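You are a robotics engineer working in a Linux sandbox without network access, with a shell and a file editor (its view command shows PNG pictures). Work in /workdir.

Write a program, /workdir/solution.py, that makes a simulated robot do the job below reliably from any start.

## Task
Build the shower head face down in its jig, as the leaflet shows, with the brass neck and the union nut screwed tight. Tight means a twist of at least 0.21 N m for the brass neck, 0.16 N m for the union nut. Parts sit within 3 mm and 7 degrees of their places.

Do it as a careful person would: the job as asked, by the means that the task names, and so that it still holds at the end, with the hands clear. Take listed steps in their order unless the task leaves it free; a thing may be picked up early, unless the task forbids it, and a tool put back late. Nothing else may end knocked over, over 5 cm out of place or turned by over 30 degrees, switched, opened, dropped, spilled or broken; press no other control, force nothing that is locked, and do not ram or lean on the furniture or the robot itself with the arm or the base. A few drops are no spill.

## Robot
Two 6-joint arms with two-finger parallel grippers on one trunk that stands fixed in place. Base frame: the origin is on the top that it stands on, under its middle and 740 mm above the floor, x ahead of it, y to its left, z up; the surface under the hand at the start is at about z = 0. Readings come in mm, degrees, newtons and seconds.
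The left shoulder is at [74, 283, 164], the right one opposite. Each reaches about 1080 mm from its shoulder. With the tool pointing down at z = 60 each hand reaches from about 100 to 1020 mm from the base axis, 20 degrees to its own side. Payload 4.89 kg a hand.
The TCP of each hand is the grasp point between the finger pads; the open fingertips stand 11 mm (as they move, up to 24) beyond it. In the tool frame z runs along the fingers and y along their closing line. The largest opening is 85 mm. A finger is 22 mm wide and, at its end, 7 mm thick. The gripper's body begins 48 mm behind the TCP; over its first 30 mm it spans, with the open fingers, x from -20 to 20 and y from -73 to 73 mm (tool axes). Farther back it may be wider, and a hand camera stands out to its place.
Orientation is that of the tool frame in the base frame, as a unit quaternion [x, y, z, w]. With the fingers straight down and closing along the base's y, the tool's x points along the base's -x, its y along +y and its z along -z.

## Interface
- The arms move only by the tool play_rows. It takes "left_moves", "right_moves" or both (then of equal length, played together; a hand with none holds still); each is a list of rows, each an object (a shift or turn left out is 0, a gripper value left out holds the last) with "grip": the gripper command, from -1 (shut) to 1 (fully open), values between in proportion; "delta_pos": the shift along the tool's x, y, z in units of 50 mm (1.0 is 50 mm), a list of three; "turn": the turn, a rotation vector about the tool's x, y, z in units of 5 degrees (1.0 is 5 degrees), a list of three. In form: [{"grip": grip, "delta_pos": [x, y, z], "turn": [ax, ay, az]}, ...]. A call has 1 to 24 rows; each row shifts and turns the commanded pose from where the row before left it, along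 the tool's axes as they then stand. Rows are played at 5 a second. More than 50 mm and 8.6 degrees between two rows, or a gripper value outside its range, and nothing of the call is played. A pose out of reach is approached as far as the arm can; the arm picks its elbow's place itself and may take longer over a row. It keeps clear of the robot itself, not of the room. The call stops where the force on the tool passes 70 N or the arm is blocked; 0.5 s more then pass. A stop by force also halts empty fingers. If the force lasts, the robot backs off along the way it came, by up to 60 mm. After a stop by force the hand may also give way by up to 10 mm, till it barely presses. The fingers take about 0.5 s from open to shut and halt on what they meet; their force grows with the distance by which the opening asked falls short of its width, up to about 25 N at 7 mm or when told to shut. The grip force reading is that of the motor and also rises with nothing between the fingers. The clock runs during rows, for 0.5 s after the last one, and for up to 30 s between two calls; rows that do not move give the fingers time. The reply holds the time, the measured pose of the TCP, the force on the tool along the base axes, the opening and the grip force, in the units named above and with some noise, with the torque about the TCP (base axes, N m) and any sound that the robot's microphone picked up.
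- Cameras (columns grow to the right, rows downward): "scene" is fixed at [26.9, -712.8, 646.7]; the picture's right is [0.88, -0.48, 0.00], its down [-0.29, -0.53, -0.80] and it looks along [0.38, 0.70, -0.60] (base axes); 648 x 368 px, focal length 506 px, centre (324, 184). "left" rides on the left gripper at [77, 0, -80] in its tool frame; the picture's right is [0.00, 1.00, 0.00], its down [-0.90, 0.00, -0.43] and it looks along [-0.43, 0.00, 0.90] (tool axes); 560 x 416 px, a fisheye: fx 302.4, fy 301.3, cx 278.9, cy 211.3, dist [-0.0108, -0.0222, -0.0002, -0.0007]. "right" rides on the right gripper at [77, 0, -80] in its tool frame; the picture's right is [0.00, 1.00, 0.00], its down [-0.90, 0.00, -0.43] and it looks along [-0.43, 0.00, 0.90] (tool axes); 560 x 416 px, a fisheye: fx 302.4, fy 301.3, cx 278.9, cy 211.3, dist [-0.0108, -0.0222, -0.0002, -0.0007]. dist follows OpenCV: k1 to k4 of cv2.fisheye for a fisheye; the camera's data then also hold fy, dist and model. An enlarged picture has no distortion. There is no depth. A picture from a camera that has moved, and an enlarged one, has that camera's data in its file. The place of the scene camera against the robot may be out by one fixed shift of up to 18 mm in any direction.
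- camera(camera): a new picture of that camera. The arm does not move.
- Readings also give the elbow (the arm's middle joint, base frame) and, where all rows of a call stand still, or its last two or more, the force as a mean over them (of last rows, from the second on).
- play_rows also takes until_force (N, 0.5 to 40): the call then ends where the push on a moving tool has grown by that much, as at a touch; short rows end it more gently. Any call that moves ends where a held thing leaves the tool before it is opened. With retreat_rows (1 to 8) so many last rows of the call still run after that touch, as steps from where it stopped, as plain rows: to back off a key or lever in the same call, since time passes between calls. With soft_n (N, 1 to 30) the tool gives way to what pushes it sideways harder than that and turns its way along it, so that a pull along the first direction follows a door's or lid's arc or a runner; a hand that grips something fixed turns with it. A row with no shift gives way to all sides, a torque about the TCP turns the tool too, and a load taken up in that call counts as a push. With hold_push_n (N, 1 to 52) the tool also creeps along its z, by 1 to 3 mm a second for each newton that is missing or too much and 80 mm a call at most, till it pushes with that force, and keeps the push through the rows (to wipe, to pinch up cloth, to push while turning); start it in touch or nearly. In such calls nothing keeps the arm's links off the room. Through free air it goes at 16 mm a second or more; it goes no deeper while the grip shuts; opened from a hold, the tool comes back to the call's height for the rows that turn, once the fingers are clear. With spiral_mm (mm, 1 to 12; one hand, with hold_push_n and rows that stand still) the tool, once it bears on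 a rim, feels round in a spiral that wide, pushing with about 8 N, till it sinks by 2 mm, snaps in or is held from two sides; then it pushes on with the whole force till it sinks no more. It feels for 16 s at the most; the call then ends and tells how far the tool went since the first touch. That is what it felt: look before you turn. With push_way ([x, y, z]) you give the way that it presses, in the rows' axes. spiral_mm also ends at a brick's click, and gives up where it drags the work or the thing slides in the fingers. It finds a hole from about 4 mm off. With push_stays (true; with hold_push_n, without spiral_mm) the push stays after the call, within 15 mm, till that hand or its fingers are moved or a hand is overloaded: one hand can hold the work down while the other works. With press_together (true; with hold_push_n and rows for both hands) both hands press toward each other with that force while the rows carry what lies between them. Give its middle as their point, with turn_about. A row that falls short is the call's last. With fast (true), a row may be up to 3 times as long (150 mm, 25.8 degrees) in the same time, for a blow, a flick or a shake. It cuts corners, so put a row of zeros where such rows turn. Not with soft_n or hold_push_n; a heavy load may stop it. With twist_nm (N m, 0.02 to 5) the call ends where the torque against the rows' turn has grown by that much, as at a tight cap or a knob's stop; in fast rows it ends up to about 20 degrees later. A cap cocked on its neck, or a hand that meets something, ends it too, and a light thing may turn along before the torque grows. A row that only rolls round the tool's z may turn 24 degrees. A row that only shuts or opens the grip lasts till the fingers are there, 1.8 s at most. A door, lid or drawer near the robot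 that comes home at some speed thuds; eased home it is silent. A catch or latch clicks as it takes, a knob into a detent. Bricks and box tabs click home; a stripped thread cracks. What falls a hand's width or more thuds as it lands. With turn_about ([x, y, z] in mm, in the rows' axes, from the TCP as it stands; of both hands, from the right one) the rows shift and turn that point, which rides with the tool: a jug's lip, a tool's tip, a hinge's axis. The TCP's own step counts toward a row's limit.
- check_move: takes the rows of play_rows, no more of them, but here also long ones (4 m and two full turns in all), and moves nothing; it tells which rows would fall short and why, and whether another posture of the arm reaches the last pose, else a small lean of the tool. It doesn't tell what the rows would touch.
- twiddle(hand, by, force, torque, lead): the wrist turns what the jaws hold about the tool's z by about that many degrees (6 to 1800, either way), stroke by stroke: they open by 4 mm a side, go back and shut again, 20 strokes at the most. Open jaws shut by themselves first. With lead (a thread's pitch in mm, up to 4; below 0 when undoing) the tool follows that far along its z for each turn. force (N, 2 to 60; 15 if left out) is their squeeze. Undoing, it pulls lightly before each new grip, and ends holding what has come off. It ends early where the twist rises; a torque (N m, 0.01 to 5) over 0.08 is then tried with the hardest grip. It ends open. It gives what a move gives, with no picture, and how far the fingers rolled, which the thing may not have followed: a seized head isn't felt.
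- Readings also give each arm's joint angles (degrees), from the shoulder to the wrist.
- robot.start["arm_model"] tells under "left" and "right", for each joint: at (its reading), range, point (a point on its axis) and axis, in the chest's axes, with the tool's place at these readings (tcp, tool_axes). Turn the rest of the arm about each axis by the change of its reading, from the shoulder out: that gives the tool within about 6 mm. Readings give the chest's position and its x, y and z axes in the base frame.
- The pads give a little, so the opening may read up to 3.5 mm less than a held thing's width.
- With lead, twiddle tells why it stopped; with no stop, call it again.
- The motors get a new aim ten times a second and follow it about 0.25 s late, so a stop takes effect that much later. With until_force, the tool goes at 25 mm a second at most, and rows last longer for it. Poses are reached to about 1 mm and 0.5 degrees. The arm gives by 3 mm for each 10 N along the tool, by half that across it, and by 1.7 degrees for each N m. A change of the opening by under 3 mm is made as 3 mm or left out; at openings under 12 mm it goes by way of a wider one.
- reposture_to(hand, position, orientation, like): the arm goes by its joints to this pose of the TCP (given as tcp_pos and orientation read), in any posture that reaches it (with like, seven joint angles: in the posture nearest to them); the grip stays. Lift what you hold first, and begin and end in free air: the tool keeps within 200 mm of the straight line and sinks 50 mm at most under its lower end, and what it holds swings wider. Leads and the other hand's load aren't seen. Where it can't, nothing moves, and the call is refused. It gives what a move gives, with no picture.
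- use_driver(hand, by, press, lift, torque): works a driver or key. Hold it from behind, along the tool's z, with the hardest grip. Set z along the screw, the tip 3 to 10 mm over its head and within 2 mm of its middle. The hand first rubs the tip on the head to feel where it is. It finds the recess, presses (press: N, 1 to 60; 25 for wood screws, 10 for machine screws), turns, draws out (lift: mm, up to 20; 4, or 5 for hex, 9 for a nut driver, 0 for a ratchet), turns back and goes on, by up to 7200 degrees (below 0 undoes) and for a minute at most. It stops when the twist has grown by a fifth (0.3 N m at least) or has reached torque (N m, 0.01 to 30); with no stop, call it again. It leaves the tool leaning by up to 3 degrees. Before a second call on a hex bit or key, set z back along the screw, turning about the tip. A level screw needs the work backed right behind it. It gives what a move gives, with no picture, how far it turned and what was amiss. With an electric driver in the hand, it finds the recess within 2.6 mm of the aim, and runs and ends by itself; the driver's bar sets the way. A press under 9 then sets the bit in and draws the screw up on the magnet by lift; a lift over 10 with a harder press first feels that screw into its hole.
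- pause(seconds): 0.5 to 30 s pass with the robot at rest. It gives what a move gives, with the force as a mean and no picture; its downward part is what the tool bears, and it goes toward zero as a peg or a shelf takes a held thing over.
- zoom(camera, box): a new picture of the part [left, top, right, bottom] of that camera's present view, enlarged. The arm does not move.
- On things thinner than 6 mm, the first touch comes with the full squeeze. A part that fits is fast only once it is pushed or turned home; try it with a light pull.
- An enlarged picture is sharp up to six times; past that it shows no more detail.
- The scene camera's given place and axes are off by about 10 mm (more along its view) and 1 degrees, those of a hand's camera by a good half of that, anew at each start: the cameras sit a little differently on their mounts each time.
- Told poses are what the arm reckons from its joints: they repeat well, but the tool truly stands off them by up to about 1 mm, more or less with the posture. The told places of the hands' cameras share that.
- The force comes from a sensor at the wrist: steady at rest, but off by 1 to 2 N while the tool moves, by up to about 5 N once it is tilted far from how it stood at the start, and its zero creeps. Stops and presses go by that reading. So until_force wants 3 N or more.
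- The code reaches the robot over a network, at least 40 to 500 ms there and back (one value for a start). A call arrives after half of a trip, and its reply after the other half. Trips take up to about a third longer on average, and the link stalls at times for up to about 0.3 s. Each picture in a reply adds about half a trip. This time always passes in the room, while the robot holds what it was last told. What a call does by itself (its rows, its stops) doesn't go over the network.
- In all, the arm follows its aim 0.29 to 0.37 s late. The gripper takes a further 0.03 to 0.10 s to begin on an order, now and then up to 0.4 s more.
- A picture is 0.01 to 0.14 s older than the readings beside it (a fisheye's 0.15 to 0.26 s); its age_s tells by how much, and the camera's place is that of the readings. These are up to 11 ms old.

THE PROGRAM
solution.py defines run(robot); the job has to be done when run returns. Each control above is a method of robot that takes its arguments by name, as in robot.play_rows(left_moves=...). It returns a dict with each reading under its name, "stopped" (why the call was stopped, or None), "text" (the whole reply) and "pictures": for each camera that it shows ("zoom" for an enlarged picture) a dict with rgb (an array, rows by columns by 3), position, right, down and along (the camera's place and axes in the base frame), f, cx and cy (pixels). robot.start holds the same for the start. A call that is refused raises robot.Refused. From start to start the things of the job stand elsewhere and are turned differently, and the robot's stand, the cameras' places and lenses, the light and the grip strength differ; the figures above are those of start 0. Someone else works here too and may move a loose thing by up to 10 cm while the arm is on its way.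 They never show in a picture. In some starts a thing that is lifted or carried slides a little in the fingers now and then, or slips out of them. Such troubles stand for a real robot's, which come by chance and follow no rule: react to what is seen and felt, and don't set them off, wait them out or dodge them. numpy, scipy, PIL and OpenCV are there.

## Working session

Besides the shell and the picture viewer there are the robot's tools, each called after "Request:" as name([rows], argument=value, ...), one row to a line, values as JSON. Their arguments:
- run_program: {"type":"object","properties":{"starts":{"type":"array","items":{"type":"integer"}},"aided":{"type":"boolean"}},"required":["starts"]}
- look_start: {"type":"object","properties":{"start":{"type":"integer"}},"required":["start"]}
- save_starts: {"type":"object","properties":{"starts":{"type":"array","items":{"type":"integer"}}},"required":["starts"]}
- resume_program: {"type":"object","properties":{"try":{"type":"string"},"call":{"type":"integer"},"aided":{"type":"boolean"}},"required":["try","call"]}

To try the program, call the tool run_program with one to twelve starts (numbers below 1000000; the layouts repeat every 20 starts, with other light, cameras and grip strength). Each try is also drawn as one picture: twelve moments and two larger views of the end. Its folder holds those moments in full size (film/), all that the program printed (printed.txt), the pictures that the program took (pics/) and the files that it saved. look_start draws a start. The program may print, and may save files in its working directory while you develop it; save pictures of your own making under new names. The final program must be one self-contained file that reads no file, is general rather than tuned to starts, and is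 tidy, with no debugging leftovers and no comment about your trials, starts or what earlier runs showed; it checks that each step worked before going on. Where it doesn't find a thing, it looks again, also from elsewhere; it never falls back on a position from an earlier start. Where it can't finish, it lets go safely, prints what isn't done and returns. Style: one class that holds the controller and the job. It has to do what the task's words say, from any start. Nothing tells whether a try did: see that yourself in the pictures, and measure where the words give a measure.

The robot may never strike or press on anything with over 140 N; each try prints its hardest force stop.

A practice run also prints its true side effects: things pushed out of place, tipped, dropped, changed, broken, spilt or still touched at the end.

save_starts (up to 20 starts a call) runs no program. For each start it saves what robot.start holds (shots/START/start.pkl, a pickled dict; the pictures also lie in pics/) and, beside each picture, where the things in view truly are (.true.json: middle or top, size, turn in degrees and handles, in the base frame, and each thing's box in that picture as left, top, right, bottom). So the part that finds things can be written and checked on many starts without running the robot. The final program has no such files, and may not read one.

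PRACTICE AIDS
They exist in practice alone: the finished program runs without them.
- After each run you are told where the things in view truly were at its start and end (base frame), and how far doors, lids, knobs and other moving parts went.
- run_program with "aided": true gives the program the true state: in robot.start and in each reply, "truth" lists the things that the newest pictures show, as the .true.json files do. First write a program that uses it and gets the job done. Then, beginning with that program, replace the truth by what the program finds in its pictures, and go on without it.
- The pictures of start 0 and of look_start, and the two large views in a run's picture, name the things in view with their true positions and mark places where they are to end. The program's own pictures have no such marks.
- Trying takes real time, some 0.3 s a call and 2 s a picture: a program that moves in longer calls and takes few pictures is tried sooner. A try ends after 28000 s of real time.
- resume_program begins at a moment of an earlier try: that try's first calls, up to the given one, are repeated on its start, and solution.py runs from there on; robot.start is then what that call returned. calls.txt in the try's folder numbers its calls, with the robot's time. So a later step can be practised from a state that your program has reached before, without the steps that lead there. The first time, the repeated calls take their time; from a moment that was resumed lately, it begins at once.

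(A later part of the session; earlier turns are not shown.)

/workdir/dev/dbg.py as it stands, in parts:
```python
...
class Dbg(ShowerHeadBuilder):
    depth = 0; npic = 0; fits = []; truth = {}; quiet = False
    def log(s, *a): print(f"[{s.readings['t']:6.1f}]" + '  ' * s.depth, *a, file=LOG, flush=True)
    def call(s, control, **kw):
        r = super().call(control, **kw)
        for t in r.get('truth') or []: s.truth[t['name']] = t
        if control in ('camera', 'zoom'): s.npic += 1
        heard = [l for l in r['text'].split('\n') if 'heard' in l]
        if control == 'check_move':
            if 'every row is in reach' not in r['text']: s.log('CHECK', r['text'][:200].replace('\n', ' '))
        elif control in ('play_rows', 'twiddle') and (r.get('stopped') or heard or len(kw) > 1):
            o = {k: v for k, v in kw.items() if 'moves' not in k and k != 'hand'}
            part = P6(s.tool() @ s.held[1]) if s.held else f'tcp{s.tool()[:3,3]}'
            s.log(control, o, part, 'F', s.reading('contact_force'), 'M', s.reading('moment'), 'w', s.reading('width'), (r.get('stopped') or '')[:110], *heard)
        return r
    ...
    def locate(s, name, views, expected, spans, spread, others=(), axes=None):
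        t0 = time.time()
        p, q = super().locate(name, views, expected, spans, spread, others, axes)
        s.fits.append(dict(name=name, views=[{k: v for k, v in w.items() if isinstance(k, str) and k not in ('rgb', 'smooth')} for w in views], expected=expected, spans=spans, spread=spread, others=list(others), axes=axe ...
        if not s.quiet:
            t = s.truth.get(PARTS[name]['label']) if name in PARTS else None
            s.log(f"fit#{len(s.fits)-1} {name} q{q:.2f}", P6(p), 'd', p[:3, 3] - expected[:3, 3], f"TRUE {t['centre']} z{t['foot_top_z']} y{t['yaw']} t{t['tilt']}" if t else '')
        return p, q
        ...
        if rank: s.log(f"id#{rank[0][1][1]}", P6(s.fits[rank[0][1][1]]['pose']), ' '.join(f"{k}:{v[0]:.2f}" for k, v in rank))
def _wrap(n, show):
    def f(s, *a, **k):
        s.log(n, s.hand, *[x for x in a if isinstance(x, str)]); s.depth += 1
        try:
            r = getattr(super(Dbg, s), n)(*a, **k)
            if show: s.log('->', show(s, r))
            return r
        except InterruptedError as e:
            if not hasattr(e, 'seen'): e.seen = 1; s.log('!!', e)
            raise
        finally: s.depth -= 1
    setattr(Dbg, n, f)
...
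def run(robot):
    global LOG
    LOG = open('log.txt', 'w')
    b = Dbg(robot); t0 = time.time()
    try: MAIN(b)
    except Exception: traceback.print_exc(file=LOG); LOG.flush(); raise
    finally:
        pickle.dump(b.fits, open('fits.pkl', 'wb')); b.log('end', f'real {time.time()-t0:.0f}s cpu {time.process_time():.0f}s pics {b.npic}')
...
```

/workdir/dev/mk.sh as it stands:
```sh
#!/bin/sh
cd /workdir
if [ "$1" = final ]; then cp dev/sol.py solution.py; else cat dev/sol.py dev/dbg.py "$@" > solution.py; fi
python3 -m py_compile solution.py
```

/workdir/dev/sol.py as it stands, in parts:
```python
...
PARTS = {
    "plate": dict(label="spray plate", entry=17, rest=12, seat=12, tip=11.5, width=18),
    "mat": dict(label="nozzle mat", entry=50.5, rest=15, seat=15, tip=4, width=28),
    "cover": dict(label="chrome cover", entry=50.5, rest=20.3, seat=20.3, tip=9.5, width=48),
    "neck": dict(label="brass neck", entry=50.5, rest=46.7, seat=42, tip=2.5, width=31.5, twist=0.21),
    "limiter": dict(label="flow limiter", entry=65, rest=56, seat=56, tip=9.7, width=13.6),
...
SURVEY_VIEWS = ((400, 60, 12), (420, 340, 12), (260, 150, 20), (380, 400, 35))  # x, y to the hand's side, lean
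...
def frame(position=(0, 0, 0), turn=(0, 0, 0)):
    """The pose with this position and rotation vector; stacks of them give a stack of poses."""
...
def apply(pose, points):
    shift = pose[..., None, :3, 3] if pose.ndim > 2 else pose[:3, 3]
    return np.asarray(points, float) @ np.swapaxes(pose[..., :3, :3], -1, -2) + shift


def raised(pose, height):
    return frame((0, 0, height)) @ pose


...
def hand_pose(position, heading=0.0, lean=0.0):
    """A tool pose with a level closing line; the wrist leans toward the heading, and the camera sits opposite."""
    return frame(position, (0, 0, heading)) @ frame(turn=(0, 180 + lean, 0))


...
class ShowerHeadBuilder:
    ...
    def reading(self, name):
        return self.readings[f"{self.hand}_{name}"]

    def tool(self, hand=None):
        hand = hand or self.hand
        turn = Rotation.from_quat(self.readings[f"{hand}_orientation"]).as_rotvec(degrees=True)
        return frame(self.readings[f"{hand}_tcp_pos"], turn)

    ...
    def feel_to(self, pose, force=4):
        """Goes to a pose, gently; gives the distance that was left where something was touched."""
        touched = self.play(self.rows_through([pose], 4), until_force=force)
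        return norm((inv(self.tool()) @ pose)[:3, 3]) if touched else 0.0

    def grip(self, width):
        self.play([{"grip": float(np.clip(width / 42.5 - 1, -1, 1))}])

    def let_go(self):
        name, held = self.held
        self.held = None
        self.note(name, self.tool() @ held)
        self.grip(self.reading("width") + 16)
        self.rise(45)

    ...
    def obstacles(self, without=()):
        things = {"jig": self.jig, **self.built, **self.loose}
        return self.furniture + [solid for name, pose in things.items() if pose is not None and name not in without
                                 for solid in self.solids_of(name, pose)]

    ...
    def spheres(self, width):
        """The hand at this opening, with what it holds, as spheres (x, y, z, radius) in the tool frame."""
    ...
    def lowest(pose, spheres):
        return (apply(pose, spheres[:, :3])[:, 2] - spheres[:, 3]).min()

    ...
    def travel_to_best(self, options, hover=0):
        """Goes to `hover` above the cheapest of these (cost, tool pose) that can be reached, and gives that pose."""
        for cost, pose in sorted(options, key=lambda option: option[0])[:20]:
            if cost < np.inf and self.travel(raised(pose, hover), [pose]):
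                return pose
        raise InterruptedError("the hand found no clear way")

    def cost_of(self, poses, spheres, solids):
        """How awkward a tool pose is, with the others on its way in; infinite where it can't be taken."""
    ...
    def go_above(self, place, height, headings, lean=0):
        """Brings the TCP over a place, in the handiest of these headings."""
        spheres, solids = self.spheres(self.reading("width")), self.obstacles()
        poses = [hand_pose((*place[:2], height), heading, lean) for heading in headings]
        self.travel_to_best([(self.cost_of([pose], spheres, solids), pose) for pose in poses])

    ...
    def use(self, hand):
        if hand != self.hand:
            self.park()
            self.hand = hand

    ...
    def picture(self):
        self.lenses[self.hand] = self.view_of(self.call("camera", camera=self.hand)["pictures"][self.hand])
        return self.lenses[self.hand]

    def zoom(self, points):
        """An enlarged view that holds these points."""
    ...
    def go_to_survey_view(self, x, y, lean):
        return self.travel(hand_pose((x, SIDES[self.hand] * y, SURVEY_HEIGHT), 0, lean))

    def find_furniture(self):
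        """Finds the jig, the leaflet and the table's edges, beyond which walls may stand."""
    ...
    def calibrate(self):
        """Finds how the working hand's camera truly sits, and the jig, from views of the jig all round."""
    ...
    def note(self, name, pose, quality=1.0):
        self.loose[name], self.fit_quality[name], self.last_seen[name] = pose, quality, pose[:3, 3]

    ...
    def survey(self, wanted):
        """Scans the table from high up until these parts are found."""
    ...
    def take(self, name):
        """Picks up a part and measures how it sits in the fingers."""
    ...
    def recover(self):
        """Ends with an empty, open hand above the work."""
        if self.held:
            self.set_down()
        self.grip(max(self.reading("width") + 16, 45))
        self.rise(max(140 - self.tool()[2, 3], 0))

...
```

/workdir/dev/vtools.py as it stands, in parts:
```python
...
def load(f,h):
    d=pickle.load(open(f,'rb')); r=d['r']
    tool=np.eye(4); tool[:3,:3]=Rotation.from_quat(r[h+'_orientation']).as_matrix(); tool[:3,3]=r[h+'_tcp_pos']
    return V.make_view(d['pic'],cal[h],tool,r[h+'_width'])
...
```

Request:
run_program(starts=[0,2,4,6,9,18], aided=true)

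```text
start 0: the program ran to its end; ended at 687 s after 397 calls; force stops 0; side effects: none; picture: runs/021_start0/film.png
truly, at the start (base frame, mm): spray plate middle [184.0, 130.0, 19.0], turned 105.0 degrees; nozzle mat middle [396.0, -161.0, 7.0], turned 99.0 degrees; chrome cover middle [460.0, 299.0, 11.0], turned 74.0 degrees; flow limiter middle [311.0, -238.0, 9.0], turned 122.0 degrees; swivel ball middle [469.0, -3.0, 17.0], turned 51.0 degrees; inlet strainer middle [281.0, -194.0, 10.0], turned -147.0 degrees; brass neck middle [344.0, -298.0, 12.0], turned 4.0 degrees; union nut middle [149.0, 12.0, 13.0], turned 142.0 degrees; shower head leaflet middle [607.0, -26.0, 133.0], turned -91.0 degrees
truly, at the end (base frame, mm): spray plate middle [330.0, 0.0, 31.0], turned 89.0 degrees; nozzle mat middle [330.0, 0.0, 22.0], turned 89.0 degrees; chrome cover middle [330.0, 0.0, 31.0], turned -6.0 degrees; flow limiter middle [330.0, 0.0, 64.0], turned 144.0 degrees; swivel ball middle [330.0, 0.0, 81.0], turned 42.0 degrees; inlet strainer middle [330.0, 0.0, 101.0], turned -117.0 degrees; brass neck middle [330.0, 0.0, 53.0], turned 25.0 degrees; union nut middle [330.0, 0.0, 70.0], turned -129.0 degrees
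The shower head is built.

start 2: the program ran to its end; ended at 670 s after 540 calls; force stops 0; side effects: none; picture: runs/021_start2/film.png
truly, at the start (base frame, mm): spray plate middle [49.0, 179.0, 19.0], turned -120.0 degrees; nozzle mat middle [313.0, 117.0, 7.0], turned 1.0 degrees; chrome cover middle [287.0, 425.0, 11.0], turned 66.0 degrees; flow limiter middle [141.0, -232.0, 9.0], turned -62.0 degrees; swivel ball middle [74.0, 47.0, 17.0], turned 17.0 degrees; inlet strainer middle [191.0, -262.0, 10.0], turned 102.0 degrees; brass neck middle [294.0, -88.0, 12.0], turned 179.0 degrees; union nut middle [268.0, -256.0, 13.0], turned -12.0 degrees; shower head leaflet middle [478.0, 4.0, 133.0], turned -88.0 degrees
truly, at the end (base frame, mm): spray plate middle [180.0, 50.0, 31.0], turned -91.0 degrees; chrome cover middle [180.0, 50.0, 31.0], turned 0.0 degrees; flow limiter middle [199.0, -150.0, 7.0], turned -167.0 degrees; swivel ball middle [74.0, 47.0, 17.0], turned 17.0 degrees; inlet strainer middle [191.0, -262.0, 10.0], turned 102.0 degrees; brass neck middle [180.0, 50.0, 54.0], turned -158.0 degrees; union nut middle [268.0, -256.0, 13.0], turned -12.0 degrees
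The flow limiter: it slipped out of the fingers.
The flow limiter: it isn't where it was seen.
Stopped, as the flow limiter wasn't found. Not in place: flow limiter, swivel ball, union nut, inlet strainer.

start 4: the program ran to its end; ended at 900 s after 484 calls; force stops 0; side effects: none; picture: runs/021_start4/film.png
truly, at the start (base frame, mm): spray plate middle [131.0, 202.0, 19.0], turned 146.0 degrees; nozzle mat middle [458.0, -55.0, 7.0], turned 75.0 degrees; chrome cover middle [407.0, 303.0, 11.0], turned 131.0 degrees; flow limiter middle [492.0, -220.0, 9.0], turned -95.0 degrees; swivel ball middle [221.0, 375.0, 17.0], turned 81.0 degrees; inlet strainer middle [353.0, -255.0, 10.0], turned -110.0 degrees; brass neck middle [348.0, -348.0, 12.0], turned -30.0 degrees; shower head leaflet middle [654.0, -80.0, 133.0], turned -88.0 degrees
truly, at the end (base frame, mm): spray plate middle [330.0, 0.0, 31.0], turned 179.0 degrees; nozzle mat middle [329.0, 0.0, 22.0], turned 89.0 degrees; chrome cover middle [330.0, 0.0, 31.0], turned 89.0 degrees; flow limiter middle [330.0, 0.0, 64.0], turned -53.0 degrees; swivel ball middle [330.0, 0.0, 81.0], turned 12.0 degrees; inlet strainer middle [330.0, 0.0, 101.0], turned -80.0 degrees; brass neck middle [330.0, 0.0, 53.0], turned 10.0 degrees; union nut middle [330.0, 0.0, 70.0], turned 58.0 degrees
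The union nut: the fingers met something on their way down.
The shower head is built.

start 6: the program ran to its end; ended at 940 s after 449 calls; force stops 0; side effects: none; picture: runs/021_start6/film.png
truly, at the start (base frame, mm): spray plate middle [212.0, 248.0, 19.0], turned 59.0 degrees; nozzle mat middle [422.0, 65.0, 7.0], turned 17.0 degrees; chrome cover middle [408.0, 333.0, 11.0], turned -156.0 degrees; flow limiter middle [464.0, -17.0, 9.0], turned -55.0 degrees; swivel ball middle [168.0, 76.0, 17.0], turned -145.0 degrees; inlet strainer middle [99.0, 68.0, 10.0], turned -150.0 degrees; brass neck middle [314.0, -261.0, 12.0], turned 57.0 degrees; union nut middle [158.0, 8.0, 13.0], turned -63.0 degrees; shower head leaflet middle [604.0, 124.0, 133.0], turned -89.0 degrees
truly, at the end (base frame, mm): spray plate middle [280.0, 50.0, 31.0], turned 89.0 degrees; chrome cover middle [280.0, 50.0, 31.0], turned -180.0 degrees; flow limiter middle [280.0, 50.0, 64.0], turned -40.0 degrees; swivel ball middle [281.0, 50.0, 81.0], turned -150.0 degrees; inlet strainer middle [281.0, 50.0, 101.0], turned -120.0 degrees; brass neck middle [280.0, 50.0, 53.0], turned 103.0 degrees; union nut middle [280.0, 50.0, 70.0], turned 29.0 degrees; shower head leaflet middle [604.0, 124.0, 133.0], turned -89.0 degrees
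The chrome cover: it slipped out of the fingers.
The flow limiter: it slipped out of the fingers.
The shower head is built.

start 9: the program ran to its end; ended at 803 s after 398 calls; force stops 0; side effects: none; picture: runs/021_start9/film.png
truly, at the start (base frame, mm): spray plate middle [276.0, 144.0, 19.0], turned -50.0 degrees; nozzle mat middle [476.0, -225.0, 7.0], turned -27.0 degrees; chrome cover middle [460.0, 267.0, 11.0], turned 94.0 degrees; swivel ball middle [158.0, 229.0, 17.0], turned 124.0 degrees; inlet strainer middle [504.0, -340.0, 10.0], turned -73.0 degrees; brass neck middle [361.0, -227.0, 12.0], turned 84.0 degrees; union nut middle [82.0, -97.0, 13.0], turned 96.0 degrees; shower head leaflet middle [656.0, -25.0, 133.0], turned -89.0 degrees
truly, at the end (base frame, mm): spray plate middle [330.0, -50.0, 31.0], turned -91.0 degrees; nozzle mat middle [329.0, -50.0, 22.0], turned -1.0 degrees; chrome cover middle [330.0, -50.0, 31.0], turned 90.0 degrees; flow limiter middle [330.0, -50.0, 64.0], turned -33.0 degrees; swivel ball middle [329.0, -50.0, 81.0], turned 115.0 degrees; inlet strainer middle [330.0, -50.0, 101.0], turned -43.0 degrees; brass neck middle [330.0, -50.0, 53.0], turned 101.0 degrees; union nut middle [330.0, -50.0, 70.0], turned 63.0 degrees
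The shower head is built.

start 18: the program ran to its end; ended at 729 s after 399 calls; force stops 0; side effects: none; picture: runs/021_start18/film.png
truly, at the start (base frame, mm): spray plate middle [176.0, 51.0, 19.0], turned 140.0 degrees; nozzle mat middle [254.0, -330.0, 7.0], turned -92.0 degrees; chrome cover middle [376.0, 317.0, 11.0], turned 158.0 degrees; flow limiter middle [166.0, -103.0, 9.0], turned -160.0 degrees; swivel ball middle [426.0, -59.0, 17.0], turned 83.0 degrees; inlet strainer middle [507.0, -330.0, 10.0], turned -70.0 degrees; brass neck middle [29.0, -146.0, 12.0], turned -117.0 degrees; union nut middle [417.0, -211.0, 13.0], turned 31.0 degrees; shower head leaflet middle [609.0, -65.0, 133.0], turned -91.0 degrees
truly, at the end (base frame, mm): spray plate middle [280.0, -100.0, 31.0], turned 89.0 degrees; nozzle mat middle [280.0, -100.0, 22.0], turned -91.0 degrees; chrome cover middle [280.0, -100.0, 31.0], turned 89.0 degrees; flow limiter middle [279.0, -100.0, 64.0], turned -165.0 degrees; swivel ball middle [279.0, -100.0, 81.0], turned 78.0 degrees; inlet strainer middle [279.0, -100.0, 101.0], turned -40.0 degrees; brass neck middle [280.0, -100.0, 53.0], turned -164.0 degrees; union nut middle [280.0, -100.0, 70.0], turned 60.0 degrees
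The shower head is built.
```

```bash
cd /workdir; tail -qn1 runs/021_*/log.txt
```

```text
[ 687.3] end real 805s cpu 23s pics 93
[ 728.9] end real 855s cpu 25s pics 100
[ 670.3] end real 779s cpu 56s pics 257
[ 899.5] end real 1030s cpu 30s pics 140
[ 939.7] end real 1026s cpu 30s pics 118
[ 802.9] end real 896s cpu 23s pics 96
```

```bash
cd /workdir; cat > dev/lg.sh <<'E'
#!/bin/sh
# lg.sh RUN FROM TO : compact log
awk -v a="${2:-0}" -v b="${3:-99999}" '{t=substr($0,2,6)+0; if (t>=a && t<=b) print}' /workdir/runs/$1/log.txt | grep -v "jig q0.[6-9]\|until_force.: 4} tcp.*w [0-9.]* *$" | sed "s/play_rows //; s/stopped in row [0-9]* ([a-z]* hand): the force on the tool changed.*/TOUCH/; s/'//g; s/  */ /g" | cut -c1-${4:-170}
E
chmod +x dev/lg.sh; dev/lg.sh 021_start0 225 470; grep -h "cover" runs/021_start0/pics/*.true.json 2>/dev/null | head -1 | cut -c1-100; ls runs/021_start0/pics | tail -3
```

```text
[ 225.9] {until_force: 4} [330.6 -0.3 21.2] h0.1 t0.3 F [-0.1, -0.2, 0.9] M [0.01, -0.04, 0.02] w 47.6 TOUCH
[ 227.6] {hold_push_n: 8} [330.5 -0.3 20.9] h0.1 t0.2 F [-1.7, 1.1, 5.5] M [0.05, -0.16, 0.03] w 47.6 
[ 230.9] inspect left cover
[ 238.1] fit#142 cover q0.69 [330.2 -0.3 19.9] h-3.7 t0.2 d [-0.2 -0.3 -0.4] TRUE [330.0, 0.0, 31.0] z[20.0, 42.0] y-4.0 t0
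[ 238.1] take left neck
[ 251.6] fit#143 neck q0.83 [ 343.2 -298.4 0.6] h0.0 t0.0 d [-0.6 -1.7 0.6] TRUE [344.0, -298.0, 12.0] z[0.0, 23.0] y4.0 t0
[ 258.0] fit#144 neck q0.86 [ 342.7 -299. 20.6] h0.0 t0.1 d [-0.2 -0.7 -0.3] TRUE [343.0, -298.0, 32.0] z[20.0, 43.0] y5.0 t0
[ 258.0] -> w32.0 held [ -0.6 -0.8 -26.6 -0.3 0.4 0.3] lean-0 head-0
[ 258.0] insert right
[ 263.4] fit#145 neck q0.85 [329. 0. 61.] h30.4 t0.1 d [-0.3 -0. -0.3] TRUE [330.0, 1.0, 72.0] z[61.0, 84.0] y38.0 t0
[ 273.6] {until_force: 4} [330.9 -1.1 46.6] h29.9 t0.1 F [-0.5, -0.1, 0.0] M [-0.02, -0.06, -0.02] w 31.3 TOUCH
[ 275.3] {hold_push_n: 8} [331. -1. 46.6] h29.9 t0.1 F [-1.8, -1.3, 7.3] M [-0.07, -0.02, -0.02] w 31.3 
[ 278.2] inspect right neck
[ 285.0] fit#149 neck q0.71 [331.1 0.1 46. ] h0.0 t1.0 d [ 0.7 0.2 -0.7] TRUE [331.0, 0.0, 58.0] z[46.0, 69.0] y40.0 t0
[ 285.0] screw right neck
[ 345.2] twiddle {by: 720, force: 20, torque: 0.27, lead: 1.5} tcp[330.9 -0.6 68.2] F [-0.5, 0.1, -0.9] M [-0.01, -0.08, -0.02] w 48.3 
[ 382.8] twiddle {by: 720, force: 20, torque: 0.27, lead: 1.5} tcp[330.4 0.4 67.3] F [0.0, 0.1, -1.1] M [-0.01, -0.01, -0.03] w 49.0 the twist at the wrist rose to the to
[ 382.8] measure_twist right
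[ 389.3] -> 0.290
[ 390.7] inspect right neck
[ 397.9] fit#153 neck q0.72 [330.6 0.2 41.6] h0.0 t0.9 d [ 0.2 0.2 -5.1] TRUE [330.0, 0.0, 53.0] z[42.0, 65.0] y33.0 t0
[ 397.9] take right limiter
[ 404.2] fit#154 limiter q0.79 [ 310.1 -239.1 -0. ] h-0.0 t0.1 d [-0.4 -1.4 -0. ] TRUE [311.0, -238.0, 9.0] z[0.0, 17.0] y122.0 t0
[ 410.0] fit#155 limiter q0.75 [ 310.2 -240. 19.8] h-0.0 t0.1 d [-0.1 -0.8 -0.1] TRUE [311.0, -240.0, 28.0] z[20.0, 37.0] y122.0 t0
[ 410.0] -> w13.6 held [ -0.1 -0.3 -33.8 0.2 -0.2 0.1] lean0 head-0
[ 410.0] insert right
[ 414.6] fit#156 limiter q0.74 [330.1 -0.2 77.2] h30.0 t0.1 d [ 0. -0.6 -0.2] TRUE [330.0, 1.0, 86.0] z[77.0, 94.0] y152.0 t0
[ 424.9] {until_force: 4} [329.7 -1.1 55.5] h30.4 t0.3 F [-0.8, 0.5, 0.4] M [-0.09, -0.07, -0.02] w 13.6 
[ 426.5] {hold_push_n: 8} [329.8 -1. 55.4] h30.5 t0.3 F [-1.8, -1.0, 7.3] M [-0.09, -0.02, -0.01] w 13.6 
[ 429.4] inspect right limiter
[ 436.7] fit#160 limiter q0.81 [330.3 -0.2 55.4] h0.0 t0.5 d [-0.1 -0.2 -0.6] TRUE [330.0, 0.0, 64.0] z[56.0, 73.0] y153.0 t0
[ 436.7] take right ball
[ 443.4] fit#161 ball q0.61 [468.7 -3.5 -0.7] h-0.0 t0.3 d [-0.2 -1.1 -0.7] TRUE [469.0, -3.0, 17.0] z[0.0, 33.0] y51.0 t0
[ 449.1] fit#162 ball q0.51 [468.8 -3.7 19. ] h-0.0 t0.2 d [ 0.3 -0.2 -0. ] TRUE [469.0, -3.0, 36.0] z[20.0, 53.0] y51.0 t0
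[ 449.1] -> w20.1 held [ 0.4 -0.4 -41.5 0.2 -0.2 -30. ] lean0 head30
[ 449.1] insert right
[ 452.4] fit#163 ball q0.51 [331.1 -0.5 84.7] h0.0 t0.3 d [-0.3 -0.5 -0.1] TRUE [331.0, 0.0, 102.0] z[85.0, 118.0] y51.0 t0
[ 458.8] {until_force: 4} [329.6 -0.8 64.1] h0.0 t0.3 F [0.1, 0.8, -0.5] M [-0.09, -0.02, 0.0] w 20.1 TOUCH
[ 460.4] {hold_push_n: 8} [329.8 -0.7 64. ] h0.0 t0.2 F [-1.9, -0.7, 6.7] M [-0.19, -0.04, -0.01] w 20.1 
[ 463.4] inspect right ball
434_zoom.png
437_zoom.json
437_zoom.png
```

```bash
cd /workdir; grep -h -- "-> 0\.[0-9]*$" runs/021_*/log.txt | tr '\n' ' '; echo; dev/lg.sh 021_start4 590 720 | grep -v "id#"; echo; dev/lg.sh 021_start2 0 175 | grep -v "id#"
```

```text
[ 389.3]     -> 0.290 [ 624.6]     -> 0.270 [ 438.2]     -> 0.460 [ 672.3]     -> 0.260 [ 465.8]     -> 0.430 [ 487.4]     -> 0.560 [ 836.7]     -> 0.280 [ 534.4]     -> 0.540 [ 861.3]     -> 0.240 [ 442.6]     -> 0.380 [ 737.7]     -> 0.260 
[ 591.4] fit#237 ball q0.50 [330.5 1.2 84.7] h-59.9 t0.2 d [-0.2 0.3 -0.6] TRUE [330.0, 1.0, 102.0] z[85.0, 119.0] y20.0 t0
[ 599.5] {until_force: 4} [329.9 0.5 64.1] h-60.4 t0.2 F [-0.2, -0.4, 1.1] M [0.06, 0.0, 0.01] w 20.4 TOUCH
[ 601.4] {hold_push_n: 8} [329.9 0.4 64.1] h-60.4 t0.2 F [-1.5, 0.7, 6.1] M [0.09, 0.0, 0.01] w 20.4 
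[ 604.8] inspect left ball
[ 613.2] fit#241 ball q0.56 [328.9 0.8 64.3] h-0.0 t0.7 d [-0.8 0.3 -0.2] TRUE [329.0, 0.0, 81.0] z[65.0, 98.0] y20.0 t0
[ 613.2] take left nut
[ 628.6] fit#242 nut q0.89 [ 102.7 -251.3 -1. ] h0.0 t0.2 d [ 1.9 0.1 -1. ] TRUE [103.0, -251.0, 13.0] z[0.0, 25.0] y120.0 t0
[ 632.8] {until_force: 4} tcp[ 105.6 -246.1 35.6] F [4.2, -1.2, 0.3] M [0.14, 0.52, -0.3] w 60.4 TOUCH
[ 632.8] !! the fingers met something on their way down
[ 632.8] recover right
[ 636.3] search right nut
[ 637.6] survey right
[ 643.4] scan right
[ 652.2] scan right
[ 660.2] scan right
[ 660.2] -> strainer(354,-255 t0 q0.77) nut(50,-254 t0 q0.78)
[ 660.2] -> strainer(354,-255 t0 q0.77) nut(50,-254 t0 q0.78)
[ 660.2] take right nut
[ 671.4] fit#285 nut q0.93 [ 50. -253.6 -0.7] h0.0 t0.1 d [ 0.2 0.1 -0.7] TRUE [50.0, -253.0, 13.0] z[0.0, 25.0] y121.0 t0
[ 679.0] fit#286 nut q0.78 [ 50.1 -253.5 20.6] h0.3 t0.5 d [-0. -0.1 1.3] TRUE [50.0, -253.0, 33.0] z[21.0, 46.0] y121.0 t0
[ 679.0] -> w38.0 held [ 8.4 -0.5 -27.4 19.1 -25.9 -73.2] lean30 head75
[ 679.0] set_down right
[ 686.6] {until_force: 4} [ 123.9 -111.6 0.6] h-45.0 t0.6 F [4.5, -1.2, 0.1] M [0.12, 0.57, -0.21] w 38.0 TOUCH
[ 689.5] take right nut
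[ 695.0] fit#287 nut q0.73 [ 124.1 -111.7 -0.6] h-45.0 t0.6 d [ 0.2 -0.2 -1.2] TRUE [124.0, -111.0, 13.0] z[0.0, 25.0] y76.0 t0
[ 702.4] fit#288 nut q0.77 [ 124.7 -111.4 19. ] h-45.0 t0.5 d [ 0.9 0.5 -0.1] TRUE [124.0, -112.0, 32.0] z[20.0, 45.0] y75.0 t1
[ 702.4] -> w37.6 held [ 0.4 -0.2 -27.7 0.4 -0.1 -104.8] lean0 head60
[ 702.4] insert right
[ 707.7] fit#289 nut q0.78 [329.1 0.7 110.3] h-60.1 t0.2 d [-0.4 -0.1 0.1] TRUE [329.0, 1.0, 124.0] z[111.0, 136.0] y60.0 t0
[ 717.0] {until_force: 4} [330. -0.3 61.3] h-60.1 t0.2 F [-0.4, -0.7, 0.4] M [0.07, -0.07, 0.02] w 37.6 TOUCH
[ 718.9] {hold_push_n: 8} [330. -0.3 61.2] h-60.1 t0.1 F [-1.9, -2.1, 7.8] M [0.04, -0.03, 0.02] w 37.6 

[ 0.0] find_furniture right
[ 34.9] -> [174. 46. 0.] h-0.0 t0.0 [528. -0.8] [1632. 0.] [ 0. -1646.] [ 0. 1746.]
[ 34.9] calibrate right
[ 53.4] -> [ 7. -3.3 -7.2 -0. 0.1 -0. ] [180.4 50.7 0. ] h-0.0 t0.0
[ 62.0] calibrate left
[ 78.9] -> [ 5.4 3.1 4.4 -0.2 -0.1 -0.2] [179.8 51.5 0. ] h-0.3 t0.0
[ 78.9] survey left
[ 84.7] scan left
[ 94.4] scan left
[ 101.2] scan left
[ 108.9] scan left
[ 114.7] scan right
[ 119.7] scan right
[ 124.0] scan right
[ 129.4] scan right
[ 129.4] -> mat(313,120 t0 q0.89) cover(287,429 t0 q0.87) neck(293,-85 t0 q0.75) nut(266,-254 t0 q0.89) limiter(140,-229 t0 q0.81) strainer(190,-259 t0 q0.78) ball(74,50 
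[ 129.4] take right plate
[ 141.0] fit#128 plate q0.83 [ 48.9 180.6 0.1] h59.6 t0.2 d [ 3. -1.6 0.1] TRUE [49.0, 179.0, 19.0] z[0.0, 39.0] y-120.0 t0
[ 147.3] fit#129 plate q0.81 [ 48.6 180.6 19.7] h59.6 t0.2 d [-0.4 0.3 -0.2] TRUE [49.0, 179.0, 39.0] z[20.0, 58.0] y-120.0 t0
[ 147.3] -> w17.6 held [ 4.1 -0.6 -37.8 -12.7 -3.7 149.7] lean10 head-91
[ 147.3] set_down left
[ 160.2] {until_force: 4} [460.1 344.5 0.1] h150.3 t0.2 F [-0.4, -0.2, 1.4] M [-0.01, 0.03, 0.09] w 17.6 TOUCH
[ 162.8] take left plate
[ 167.0] fit#130 plate q0.83 [460.6 346. -0.2] h150.0 t0.1 d [ 0.5 1.5 -0.3] TRUE [461.0, 344.0, 19.0] z[0.0, 39.0] y-30.0 t0
[ 173.1] fit#131 plate q0.86 [461.1 346.8 19.9] h149.9 t0.2 d [ 0.2 0.6 -0. ] TRUE [462.0, 345.0, 39.0] z[20.0, 59.0] y-30.0 t0
[ 173.1] -> w18.0 held [ -0.1 0.2 -35.6 0.4 -0.3 -179.8] lean0 head-30
[ 173.1] insert left
```

```bash
cd /workdir; dev/lg.sh 021_start0 190 226; dev/lg.sh 021_start6 230 330 | grep -v "id#"; dev/lg.sh 021_start6 555 640 | grep -v "id#";  dev/lg.sh 021_start2 440 520 | grep -v "id#.*:0.[0-2]. .*:.* .*:.* .*:.*"
```

```text
[ 193.0] fit#135 mat q0.89 [330.9 -0. 14.5] h0.1 t0.2 d [ 0.5 -0. -0.5] TRUE [330.0, 0.0, 22.0] z[15.0, 29.0] y90.0 t0
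[ 193.0] take right cover
[ 206.8] fit#136 cover q0.86 [460.5 299. -0.2] h73.7 t0.1 d [ 0.5 -1.4 -0.2] TRUE [460.0, 299.0, 11.0] z[0.0, 22.0] y74.0 t0
[ 213.1] fit#137 cover q0.79 [460.5 298.4 20. ] h73.7 t0.1 d [ 0.3 -0.9 -0.1] TRUE [460.0, 299.0, 31.0] z[20.0, 42.0] y74.0 t0
[ 213.1] -> w47.9 held [ -0.1 -0.3 -30.5 0.3 0.1 89.6] lean-0 head-16
[ 213.1] insert left
[ 218.7] fit#138 cover q0.84 [331.3 0.7 61.6] h-0.4 t0.1 d [1.3 0.4 0.3] TRUE [330.0, 1.0, 73.0] z[62.0, 84.0] y0.0 t0
[ 225.9] {until_force: 4} [330.6 -0.3 21.2] h0.1 t0.3 F [-0.1, -0.2, 0.9] M [0.01, -0.04, 0.02] w 47.6 TOUCH
[ 232.9] fit#168 plate q0.74 [280.5 49. 11.6] h-0.6 t0.1 d [ 0.5 -0.3 -0.4] TRUE [281.0, 50.0, 31.0] z[12.0, 51.0] y90.0 t0
[ 232.9] take left mat
[ 239.2] fit#169 mat q0.86 [422.3 64.5 -0.4] h16.5 t0.2 d [ 1.1 0.6 -0.4] TRUE [422.0, 65.0, 7.0] z[0.0, 14.0] y17.0 t0
[ 248.3] fit#170 mat q0.82 [422.5 64.5 18.9] h16.5 t0.2 d [ 0.3 -0.2 0.2] TRUE [422.0, 65.0, 26.0] z[19.0, 33.0] y17.0 t0
[ 248.3] -> w27.9 held [ 0.5 -0.1 -28.7 -0.3 -0.2 90.1] lean1 head-74
[ 248.3] insert left
[ 253.2] fit#171 mat q0.77 [280.2 49.6 63.5] h4.9 t0.5 d [0.1 0.3 1.1] TRUE [280.0, 50.0, 70.0] z[63.0, 77.0] y5.0 t0
[ 270.3] {until_force: 4} [280.1 48.7 15.4] h-0.1 t0.1 F [-0.1, 0.5, 0.8] M [-0.02, 0.03, 0.03] w 29.7 TOUCH
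[ 272.4] {hold_push_n: 8} [280.3 48.8 15.3] h-0.1 t0.1 F [-2.0, 1.2, 7.4] M [0.07, -0.3, 0.1] w 29.7 
[ 276.1] inspect left mat
[ 286.0] fit#175 mat q0.87 [280.4 48.4 14.6] h0.1 t0.1 d [ 0.4 -0.8 -0.4] TRUE [280.0, 49.0, 22.0] z[15.0, 29.0] y0.0 t0
[ 286.0] take left cover
[ 294.4] fit#176 cover q0.84 [408.2 333. -0.5] h24.1 t0.0 d [-0.7 0.1 -0.5] TRUE [408.0, 333.0, 11.0] z[0.0, 22.0] y-156.0 t0
[ 303.1] fit#177 cover q0.83 [408.6 332.6 19.6] h24.1 t0.1 d [ 0. -0.5 -0. ] TRUE [409.0, 333.0, 31.0] z[20.0, 42.0] y-156.0 t0
[ 303.1] -> w48.0 held [ -0.6 -0.3 -30.9 0.2 0. 0.4] lean-0 head24
[ 303.1] insert left
[ 306.4] {} [405.2 285.5 51.9] h20.4 t0.4 F [0.1, -0.1, 0.2] M [0.0, 0.04, 0.02] w 0.0 stopped in row 6 (left hand): the held thing left the tool; the commanded pose is n
[ 306.4] !! it slipped out of the fingers
[ 306.4] recover left
[ 310.0] search left cover
[ 314.9] scan left
[ 314.9] -> neck(312,-261 t0 q0.67) ball(167,75 t0 q0.72) nut(157,9 t0 q0.94) limiter(462,-18 t0 q0.78) strainer(96,66 t0 q0.77) cover(409,325 t0 q0.87)
[ 314.9] take left cover
[ 322.3] fit#179 cover q0.84 [408.6 325.1 -0.6] h21.8 t0.0 d [ 0. 0.1 -0.6] TRUE [408.0, 325.0, 11.0] z[0.0, 22.0] y-158.0 t0
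[ 561.8] fit#198 limiter q0.71 [463.7 -18. 20.3] h0.0 t0.3 d [ 0.7 0.2 -0. ] TRUE [464.0, -17.0, 29.0] z[20.0, 37.0] y-55.0 t0
[ 561.8] -> w14.1 held [ 0.9 -0.2 -34.2 -0.2 -0.1 -30.1] lean0 head30
[ 561.8] insert right
[ 566.4] {} [315.8 42.1 76.5] h24.0 t0.4 F [0.5, 0.1, -0.2] M [0.0, 0.07, -0.02] w 0.0 stopped in row 12 (right hand): the held thing left the tool; the commanded pose is
[ 566.4] !! it slipped out of the fingers
[ 566.4] recover right
[ 569.6] search right limiter
[ 587.2] scan left
[ 587.2] -> ball(167,75 t0 q0.72) nut(157,9 t0 q0.94) strainer(96,66 t0 q0.77) limiter(419,33 t0 q0.80)
[ 587.2] take left limiter
[ 600.2] fit#227 limiter q0.82 [419.8 33.4 -0. ] h0.0 t0.3 d [ 0.4 0.6 -0. ] TRUE [420.0, 34.0, 9.0] z[0.0, 17.0] y-33.0 t0
[ 608.6] fit#228 limiter q0.74 [419.6 33.2 19.8] h-0.0 t0.2 d [ 0. -0.5 -0.4] TRUE [420.0, 34.0, 29.0] z[20.0, 37.0] y-33.0 t0
[ 608.6] -> w14.1 held [ 0.7 -0.5 -34.1 0. -0.5 29.9] lean1 head-30
[ 608.6] insert left
[ 613.5] fit#229 limiter q0.71 [280.7 50. 76.8] h-0.5 t0.1 d [0.1 0.4 0.5] TRUE [280.0, 50.0, 85.0] z[77.0, 94.0] y-33.0 t0
[ 627.7] {until_force: 4} [280.3 49.5 56.1] h-0.5 t0.1 F [-0.5, -0.3, 0.4] M [0.07, -0.05, 0.02] w 14.1 TOUCH
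[ 629.8] {hold_push_n: 8} [280.4 49.5 56. ] h-0.5 t0.1 F [-2.2, 1.0, 8.2] M [0.12, -0.02, 0.01] w 14.1 
[ 633.7] inspect left limiter
[ 459.4] twiddle {by: 720, force: 20, torque: 0.27, lead: 1.5} tcp[180.5 50.4 66.4] F [-0.1, -0.1, 0.2] M [0.02, -0.02, 0.01] w 48.8 the twist at the wrist rose to the to
[ 459.4] measure_twist right
[ 465.8] -> 0.430
[ 467.3] inspect right neck
[ 474.9] fit#163 neck q0.63 [179.9 51.6 41.6] h-0.3 t0.6 d [ 0.1 0. -5.1] TRUE [180.0, 50.0, 54.0] z[42.0, 65.0] y-158.0 t0
[ 474.9] take right limiter
[ 480.8] fit#164 limiter q0.68 [ 141.1 -231.7 0.3] h-0.0 t0.1 d [ 1.3 -2.8 0.3] TRUE [141.0, -232.0, 9.0] z[0.0, 17.0] y-62.0 t0
[ 486.9] fit#165 limiter q0.72 [ 140.5 -231.3 20.2] h-0.0 t0.4 d [-0.1 0.6 -0.5] TRUE [140.0, -232.0, 29.0] z[20.0, 37.0] y-61.0 t0
[ 486.9] -> w14.0 held [ 9. 0.4 -35.6 7.9 -18.5 -44.6] lean20 head45
[ 486.9] set_down right
[ 493.0] {until_force: 4} [ 196.6 -135.5 -0.2] h-15.2 t0.2 F [-1.0, 0.0, 1.4] M [0.04, -0.2, 0.05] w 14.0 TOUCH
[ 495.6] take right limiter
[ 499.9] fit#166 limiter q0.73 [ 195.9 -135.7 0.2] h-15.2 t0.2 d [-0.7 -0.2 0.4] TRUE [196.0, -136.0, 9.0] z[0.0, 17.0] y-76.0 t0
[ 506.1] {} [ 195.7 -136.1 20.2] h-15.2 t0.2 F [0.0, -0.8, 0.0] M [0.11, -0.01, 0.0] w 0.0 stopped in row 3 (right hand): the held thing left the tool; the commanded pose
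[ 506.1] !! it slipped out of the fingers
[ 506.1] recover right
[ 509.3] search right limiter
[ 513.4] scan right
[ 513.4] id#191 [ 200.4 -152.6 0.2] h0.0 t0.1 limiter:0.30 strainer:0.29 ball:0.20 nut:0.10
[ 518.7] scan right
```

```bash
cd /workdir; python3 - <<'E'
s=open('dev/dbg.py').read()
s=s.replace("        r = super().call(control, **kw)\n","        r = super().call(control, **kw); s.ncall += 1\n")
s=s.replace("depth = 0; npic = 0;","depth = 0; npic = 0; ncall = 0; states = {};")
s=s.replace("def _wrap(n, show):",'''    def snapshot(s):
        import copy
        st = {k: v for k, v in s.__dict__.items() if k not in ('robot', 'sections', 'readings', 'lenses', 'depth', 'quiet')}
        st['lenses'] = {h: {k: (v[..., :1].astype(np.uint8) if k == 'rgb' else v) for k, v in l.items() if isinstance(k, str) and k != 'smooth'} for h, l in s.lenses.items()}
        st['readings'] = {k: v for k, v in s.readings.items() if k != 'pictures'}
        s.states[s.ncall] = copy.deepcopy(st); pickle.dump(s.states, open('states.pkl', 'wb')); s.log('state', s.ncall)
    def advance(s, name):
        s.snapshot(); return super().advance(name)
RESUME = None
def _wrap(n, show):''')
s=s.replace("    b = Dbg(robot); t0 = time.time()\n","""    t0 = time.time()
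    if RESUME:
        b = Dbg.__new__(Dbg); b.__dict__.update(pickle.load(open(f'/workdir/runs/{RESUME[0]}/states.pkl', 'rb'))[RESUME[1]]); b.robot = robot; b.sections = {}; b.npic = 0
    else: b = Dbg(robot)
""")
open('dev/dbg.py','w').write(s)
E
cat > dev/m2.py <<'E'
def MAIN(b):
    b.find_furniture()
    for hand in ('right','left'): b.use(hand); b.calibrate()
    b.survey(PARTS); data=[]
    for name in ('neck','limiter','ball','nut','strainer'):
        try:
            b.take(name)
            here=b.tool()[:3,3]; sp=b.spheres(b.reading('width')+16); opts=[]
            for h in range(0,360,30):
                t=hand_pose((0,0,0),h,68); mid=apply(t@b.held[1],(0,0,10))
                t=frame((*(here-mid)[:2],3-b.lowest(t,sp)))@t
                opts.append((b.cost_of([t,raised(t,45)],sp,b.obstacles())+np.random.rand()*5,t))
            t=b.travel_to_best(opts,hover=30); b.feel_to(t); b.let_go()
        except InterruptedError as e: b.recover()
        b.grip(85); b.go_above(here,200,range(0,360,30)); b.picture(); c=np.array(b.truth[PARTS[name]['label']]['centre'])
        b.note(name,frame((*c[:2],0)))
        for z,hs in ((200,(0,30,-30)),(80,(60,30,90)),(80,(-60,-30,-90))):
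            try: b.go_above(c,z,hs)
            except InterruptedError: continue
            v=b.zoom(c+np.mgrid[-1:2:2,-1:2:2,-1:2:2].reshape(3,-1).T*28); data.append((name,v,b.truth[PARTS[name]['label']]))
        b.log(b.truth[PARTS[name]['label']])
    for hand in ('right','left'):
        b.use(hand); b.go_to_survey_view(*SURVEY_VIEWS[0]); b.picture()
        for name in ('neck','limiter','ball','nut','strainer'):
            c=np.array(b.truth[PARTS[name]['label']]['centre'])
            v=b.zoom(c+np.mgrid[-1:2:2,-1:2:2,-1:2:2].reshape(3,-1).T*28); data.append((name,v,b.truth[PARTS[name]['label']]))
    for n,v,t in data: v['rgb']=v['rgb'].astype(np.uint8)
    pickle.dump(data,open('data.pkl','wb'))
    b.snapshot()
E
dev/mk.sh dev/m2.py
```

```text
(no output)
```

Request:
run_program(starts=[1,3,5,14], aided=true)

```text
start 1: the program ran to its end; ended at 442 s after 249 calls; force stops 0; side effects: none; picture: runs/022_start1/film.png
truly, at the start (base frame, mm): spray plate middle [159.0, 78.0, 19.0], turned 152.0 degrees; nozzle mat middle [305.0, -172.0, 7.0], turned 114.0 degrees; chrome cover middle [467.0, 376.0, 11.0], turned 7.0 degrees; flow limiter middle [237.0, -19.0, 9.0], turned -48.0 degrees; swivel ball middle [415.0, 130.0, 17.0], turned -176.0 degrees; inlet strainer middle [442.0, -164.0, 10.0], turned 55.0 degrees; brass neck middle [300.0, -291.0, 12.0], turned 89.0 degrees; union nut middle [426.0, -85.0, 13.0], turned -130.0 degrees; shower head leaflet middle [599.0, -62.0, 133.0], turned -95.0 degrees
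truly, at the end (base frame, mm): spray plate middle [159.0, 78.0, 19.0], turned 152.0 degrees; nozzle mat middle [305.0, -172.0, 7.0], turned 114.0 degrees; chrome cover middle [467.0, 376.0, 11.0], turned 7.0 degrees; flow limiter middle [172.0, -65.0, 9.0], turned 11.0 degrees; swivel ball middle [410.0, 140.0, 12.0], turned 153.0 degrees; inlet strainer middle [411.0, -304.0, 10.0], turned 40.0 degrees; brass neck middle [309.0, -297.0, 16.0], turned 36.0 degrees; union nut middle [423.0, -94.0, 19.0], turned -178.0 degrees; shower head leaflet middle [599.0, -62.0, 133.0], turned -95.0 degrees

start 3: the program crashed; ended at 372 s after 250 calls; force stops 0; side effects: none; picture: runs/022_start3/film.png
truly, at the start (base frame, mm): spray plate middle [407.0, 164.0, 19.0], turned -6.0 degrees; nozzle mat middle [423.0, -158.0, 7.0], turned -113.0 degrees; chrome cover middle [179.0, 123.0, 11.0], turned 16.0 degrees; flow limiter middle [232.0, -181.0, 9.0], turned 87.0 degrees; swivel ball middle [279.0, 111.0, 17.0], turned -159.0 degrees; inlet strainer middle [457.0, -264.0, 10.0], turned 77.0 degrees; brass neck middle [339.0, -318.0, 12.0], turned 153.0 degrees; union nut middle [317.0, -134.0, 13.0], turned 25.0 degrees; shower head leaflet middle [658.0, 11.0, 133.0], turned -90.0 degrees
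truly, at the end (base frame, mm): 
Traceback (most recent call last):
  File "solution.py", line 1099, in run
    try: MAIN(b)
         ~~~~^^^
  File "solution.py", line 1110, in MAIN
    b.take(name)
    ~~~~~~^^^^^^
  File "solution.py", line 1080, in f
    r = getattr(super(Dbg, s), n)(*a, **k)
  File "solution.py", line 775, in take
    part, pose, square = PARTS[name], self.loose[name], name in SQUARE_PARTS
                                      ~~~~~~~~~~^^^^^^
KeyError: 'strainer'

start 5: the program crashed; ended at 297 s after 211 calls; force stops 0; side effects: none; picture: runs/022_start5/film.png
truly, at the start (base frame, mm): spray plate middle [154.0, 137.0, 19.0], turned 99.0 degrees; nozzle mat middle [268.0, -244.0, 7.0], turned 64.0 degrees; chrome cover middle [215.0, 382.0, 11.0], turned 69.0 degrees; flow limiter middle [463.0, -110.0, 9.0], turned -138.0 degrees; swivel ball middle [255.0, -142.0, 17.0], turned 37.0 degrees; inlet strainer middle [390.0, -129.0, 10.0], turned -41.0 degrees; brass neck middle [386.0, 102.0, 12.0], turned -77.0 degrees; union nut middle [267.0, -377.0, 13.0], turned 124.0 degrees; shower head leaflet middle [603.0, -34.0, 133.0], turned -86.0 degrees
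truly, at the end (base frame, mm): spray plate middle [154.0, 137.0, 19.0], turned 99.0 degrees; nozzle mat middle [268.0, -244.0, 7.0], turned 64.0 degrees; chrome cover middle [215.0, 382.0, 11.0], turned 69.0 degrees; flow limiter middle [420.0, -140.0, 7.0], turned -171.0 degrees; swivel ball middle [261.0, -156.0, 12.0], turned 65.0 degrees; inlet strainer middle [390.0, -129.0, 10.0], turned -41.0 degrees; brass neck middle [386.0, 110.0, 16.0], turned -32.0 degrees; union nut middle [252.0, -372.0, 13.0], turned 121.0 degrees
Traceback (most recent call last):
  File "solution.py", line 1099, in run
    try: MAIN(b)
         ~~~~^^^
  File "solution.py", line 1118, in MAIN
    b.grip(85); b.go_above(here,200,range(0,360,30)); b.picture(); c=np.array(b.truth[PARTS[name]['label']]['centre'])
                ~~~~~~~~~~^^^^^^^^^^^^^^^^^^^^^^^^^^
  File "solution.py", line 375, in go_above
    self.travel_to_best([(self.cost_of([pose], spheres, solids), pose) for pose in poses])
    ~~~~~~~~~~~~~~~~~~~^^^^^^^^^^^^^^^^^^^^^^^^^^^^^^^^^^^^^^^^^^^^^^^^^^^^^^^^^^^^^^^^^^^
  File "solution.py", line 360, in travel_to_best
    raise InterruptedError("the hand found no clear way")
InterruptedError: the hand found no clear way

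start 14: the program crashed; ended at 288 s after 208 calls; force stops 0; side effects: none; picture: runs/022_start14/film.png
truly, at the start (base frame, mm): spray plate middle [140.0, 32.0, 19.0], turned -83.0 degrees; nozzle mat middle [305.0, -178.0, 7.0], turned 86.0 degrees; chrome cover middle [396.0, 214.0, 11.0], turned -79.0 degrees; flow limiter middle [450.0, -13.0, 9.0], turned -129.0 degrees; swivel ball middle [453.0, 101.0, 17.0], turned -174.0 degrees; inlet strainer middle [285.0, -335.0, 10.0], turned -87.0 degrees; brass neck middle [175.0, -177.0, 12.0], turned -38.0 degrees; union nut middle [380.0, -324.0, 13.0], turned 137.0 degrees; shower head leaflet middle [667.0, -19.0, 133.0], turned -90.0 degrees
truly, at the end (base frame, mm): spray plate middle [140.0, 32.0, 19.0], turned -83.0 degrees; nozzle mat middle [305.0, -178.0, 7.0], turned 86.0 degrees; chrome cover middle [396.0, 214.0, 11.0], turned -79.0 degrees; flow limiter middle [454.0, -13.0, 7.0], turned 33.0 degrees; swivel ball middle [480.0, 105.0, 12.0], turned -29.0 degrees; inlet strainer middle [286.0, -336.0, 10.0], turned -83.0 degrees; brass neck middle [169.0, -141.0, 12.0], turned 9.0 degrees; union nut middle [389.0, -315.0, 19.0], turned 90.0 degrees
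Traceback (most recent call last):
  File "solution.py", line 1099, in run
    try: MAIN(b)
         ~~~~^^^
  File "solution.py", line 1118, in MAIN
    b.grip(85); b.go_above(here,200,range(0,360,30)); b.picture(); c=np.array(b.truth[PARTS[name]['label']]['centre'])
                ~~~~~~~~~~^^^^^^^^^^^^^^^^^^^^^^^^^^
  File "solution.py", line 375, in go_above
    self.travel_to_best([(self.cost_of([pose], spheres, solids), pose) for pose in poses])
    ~~~~~~~~~~~~~~~~~~~^^^^^^^^^^^^^^^^^^^^^^^^^^^^^^^^^^^^^^^^^^^^^^^^^^^^^^^^^^^^^^^^^^^
  File "solution.py", line 360, in travel_to_best
    raise InterruptedError("the hand found no clear way")
InterruptedError: the hand found no clear way
```

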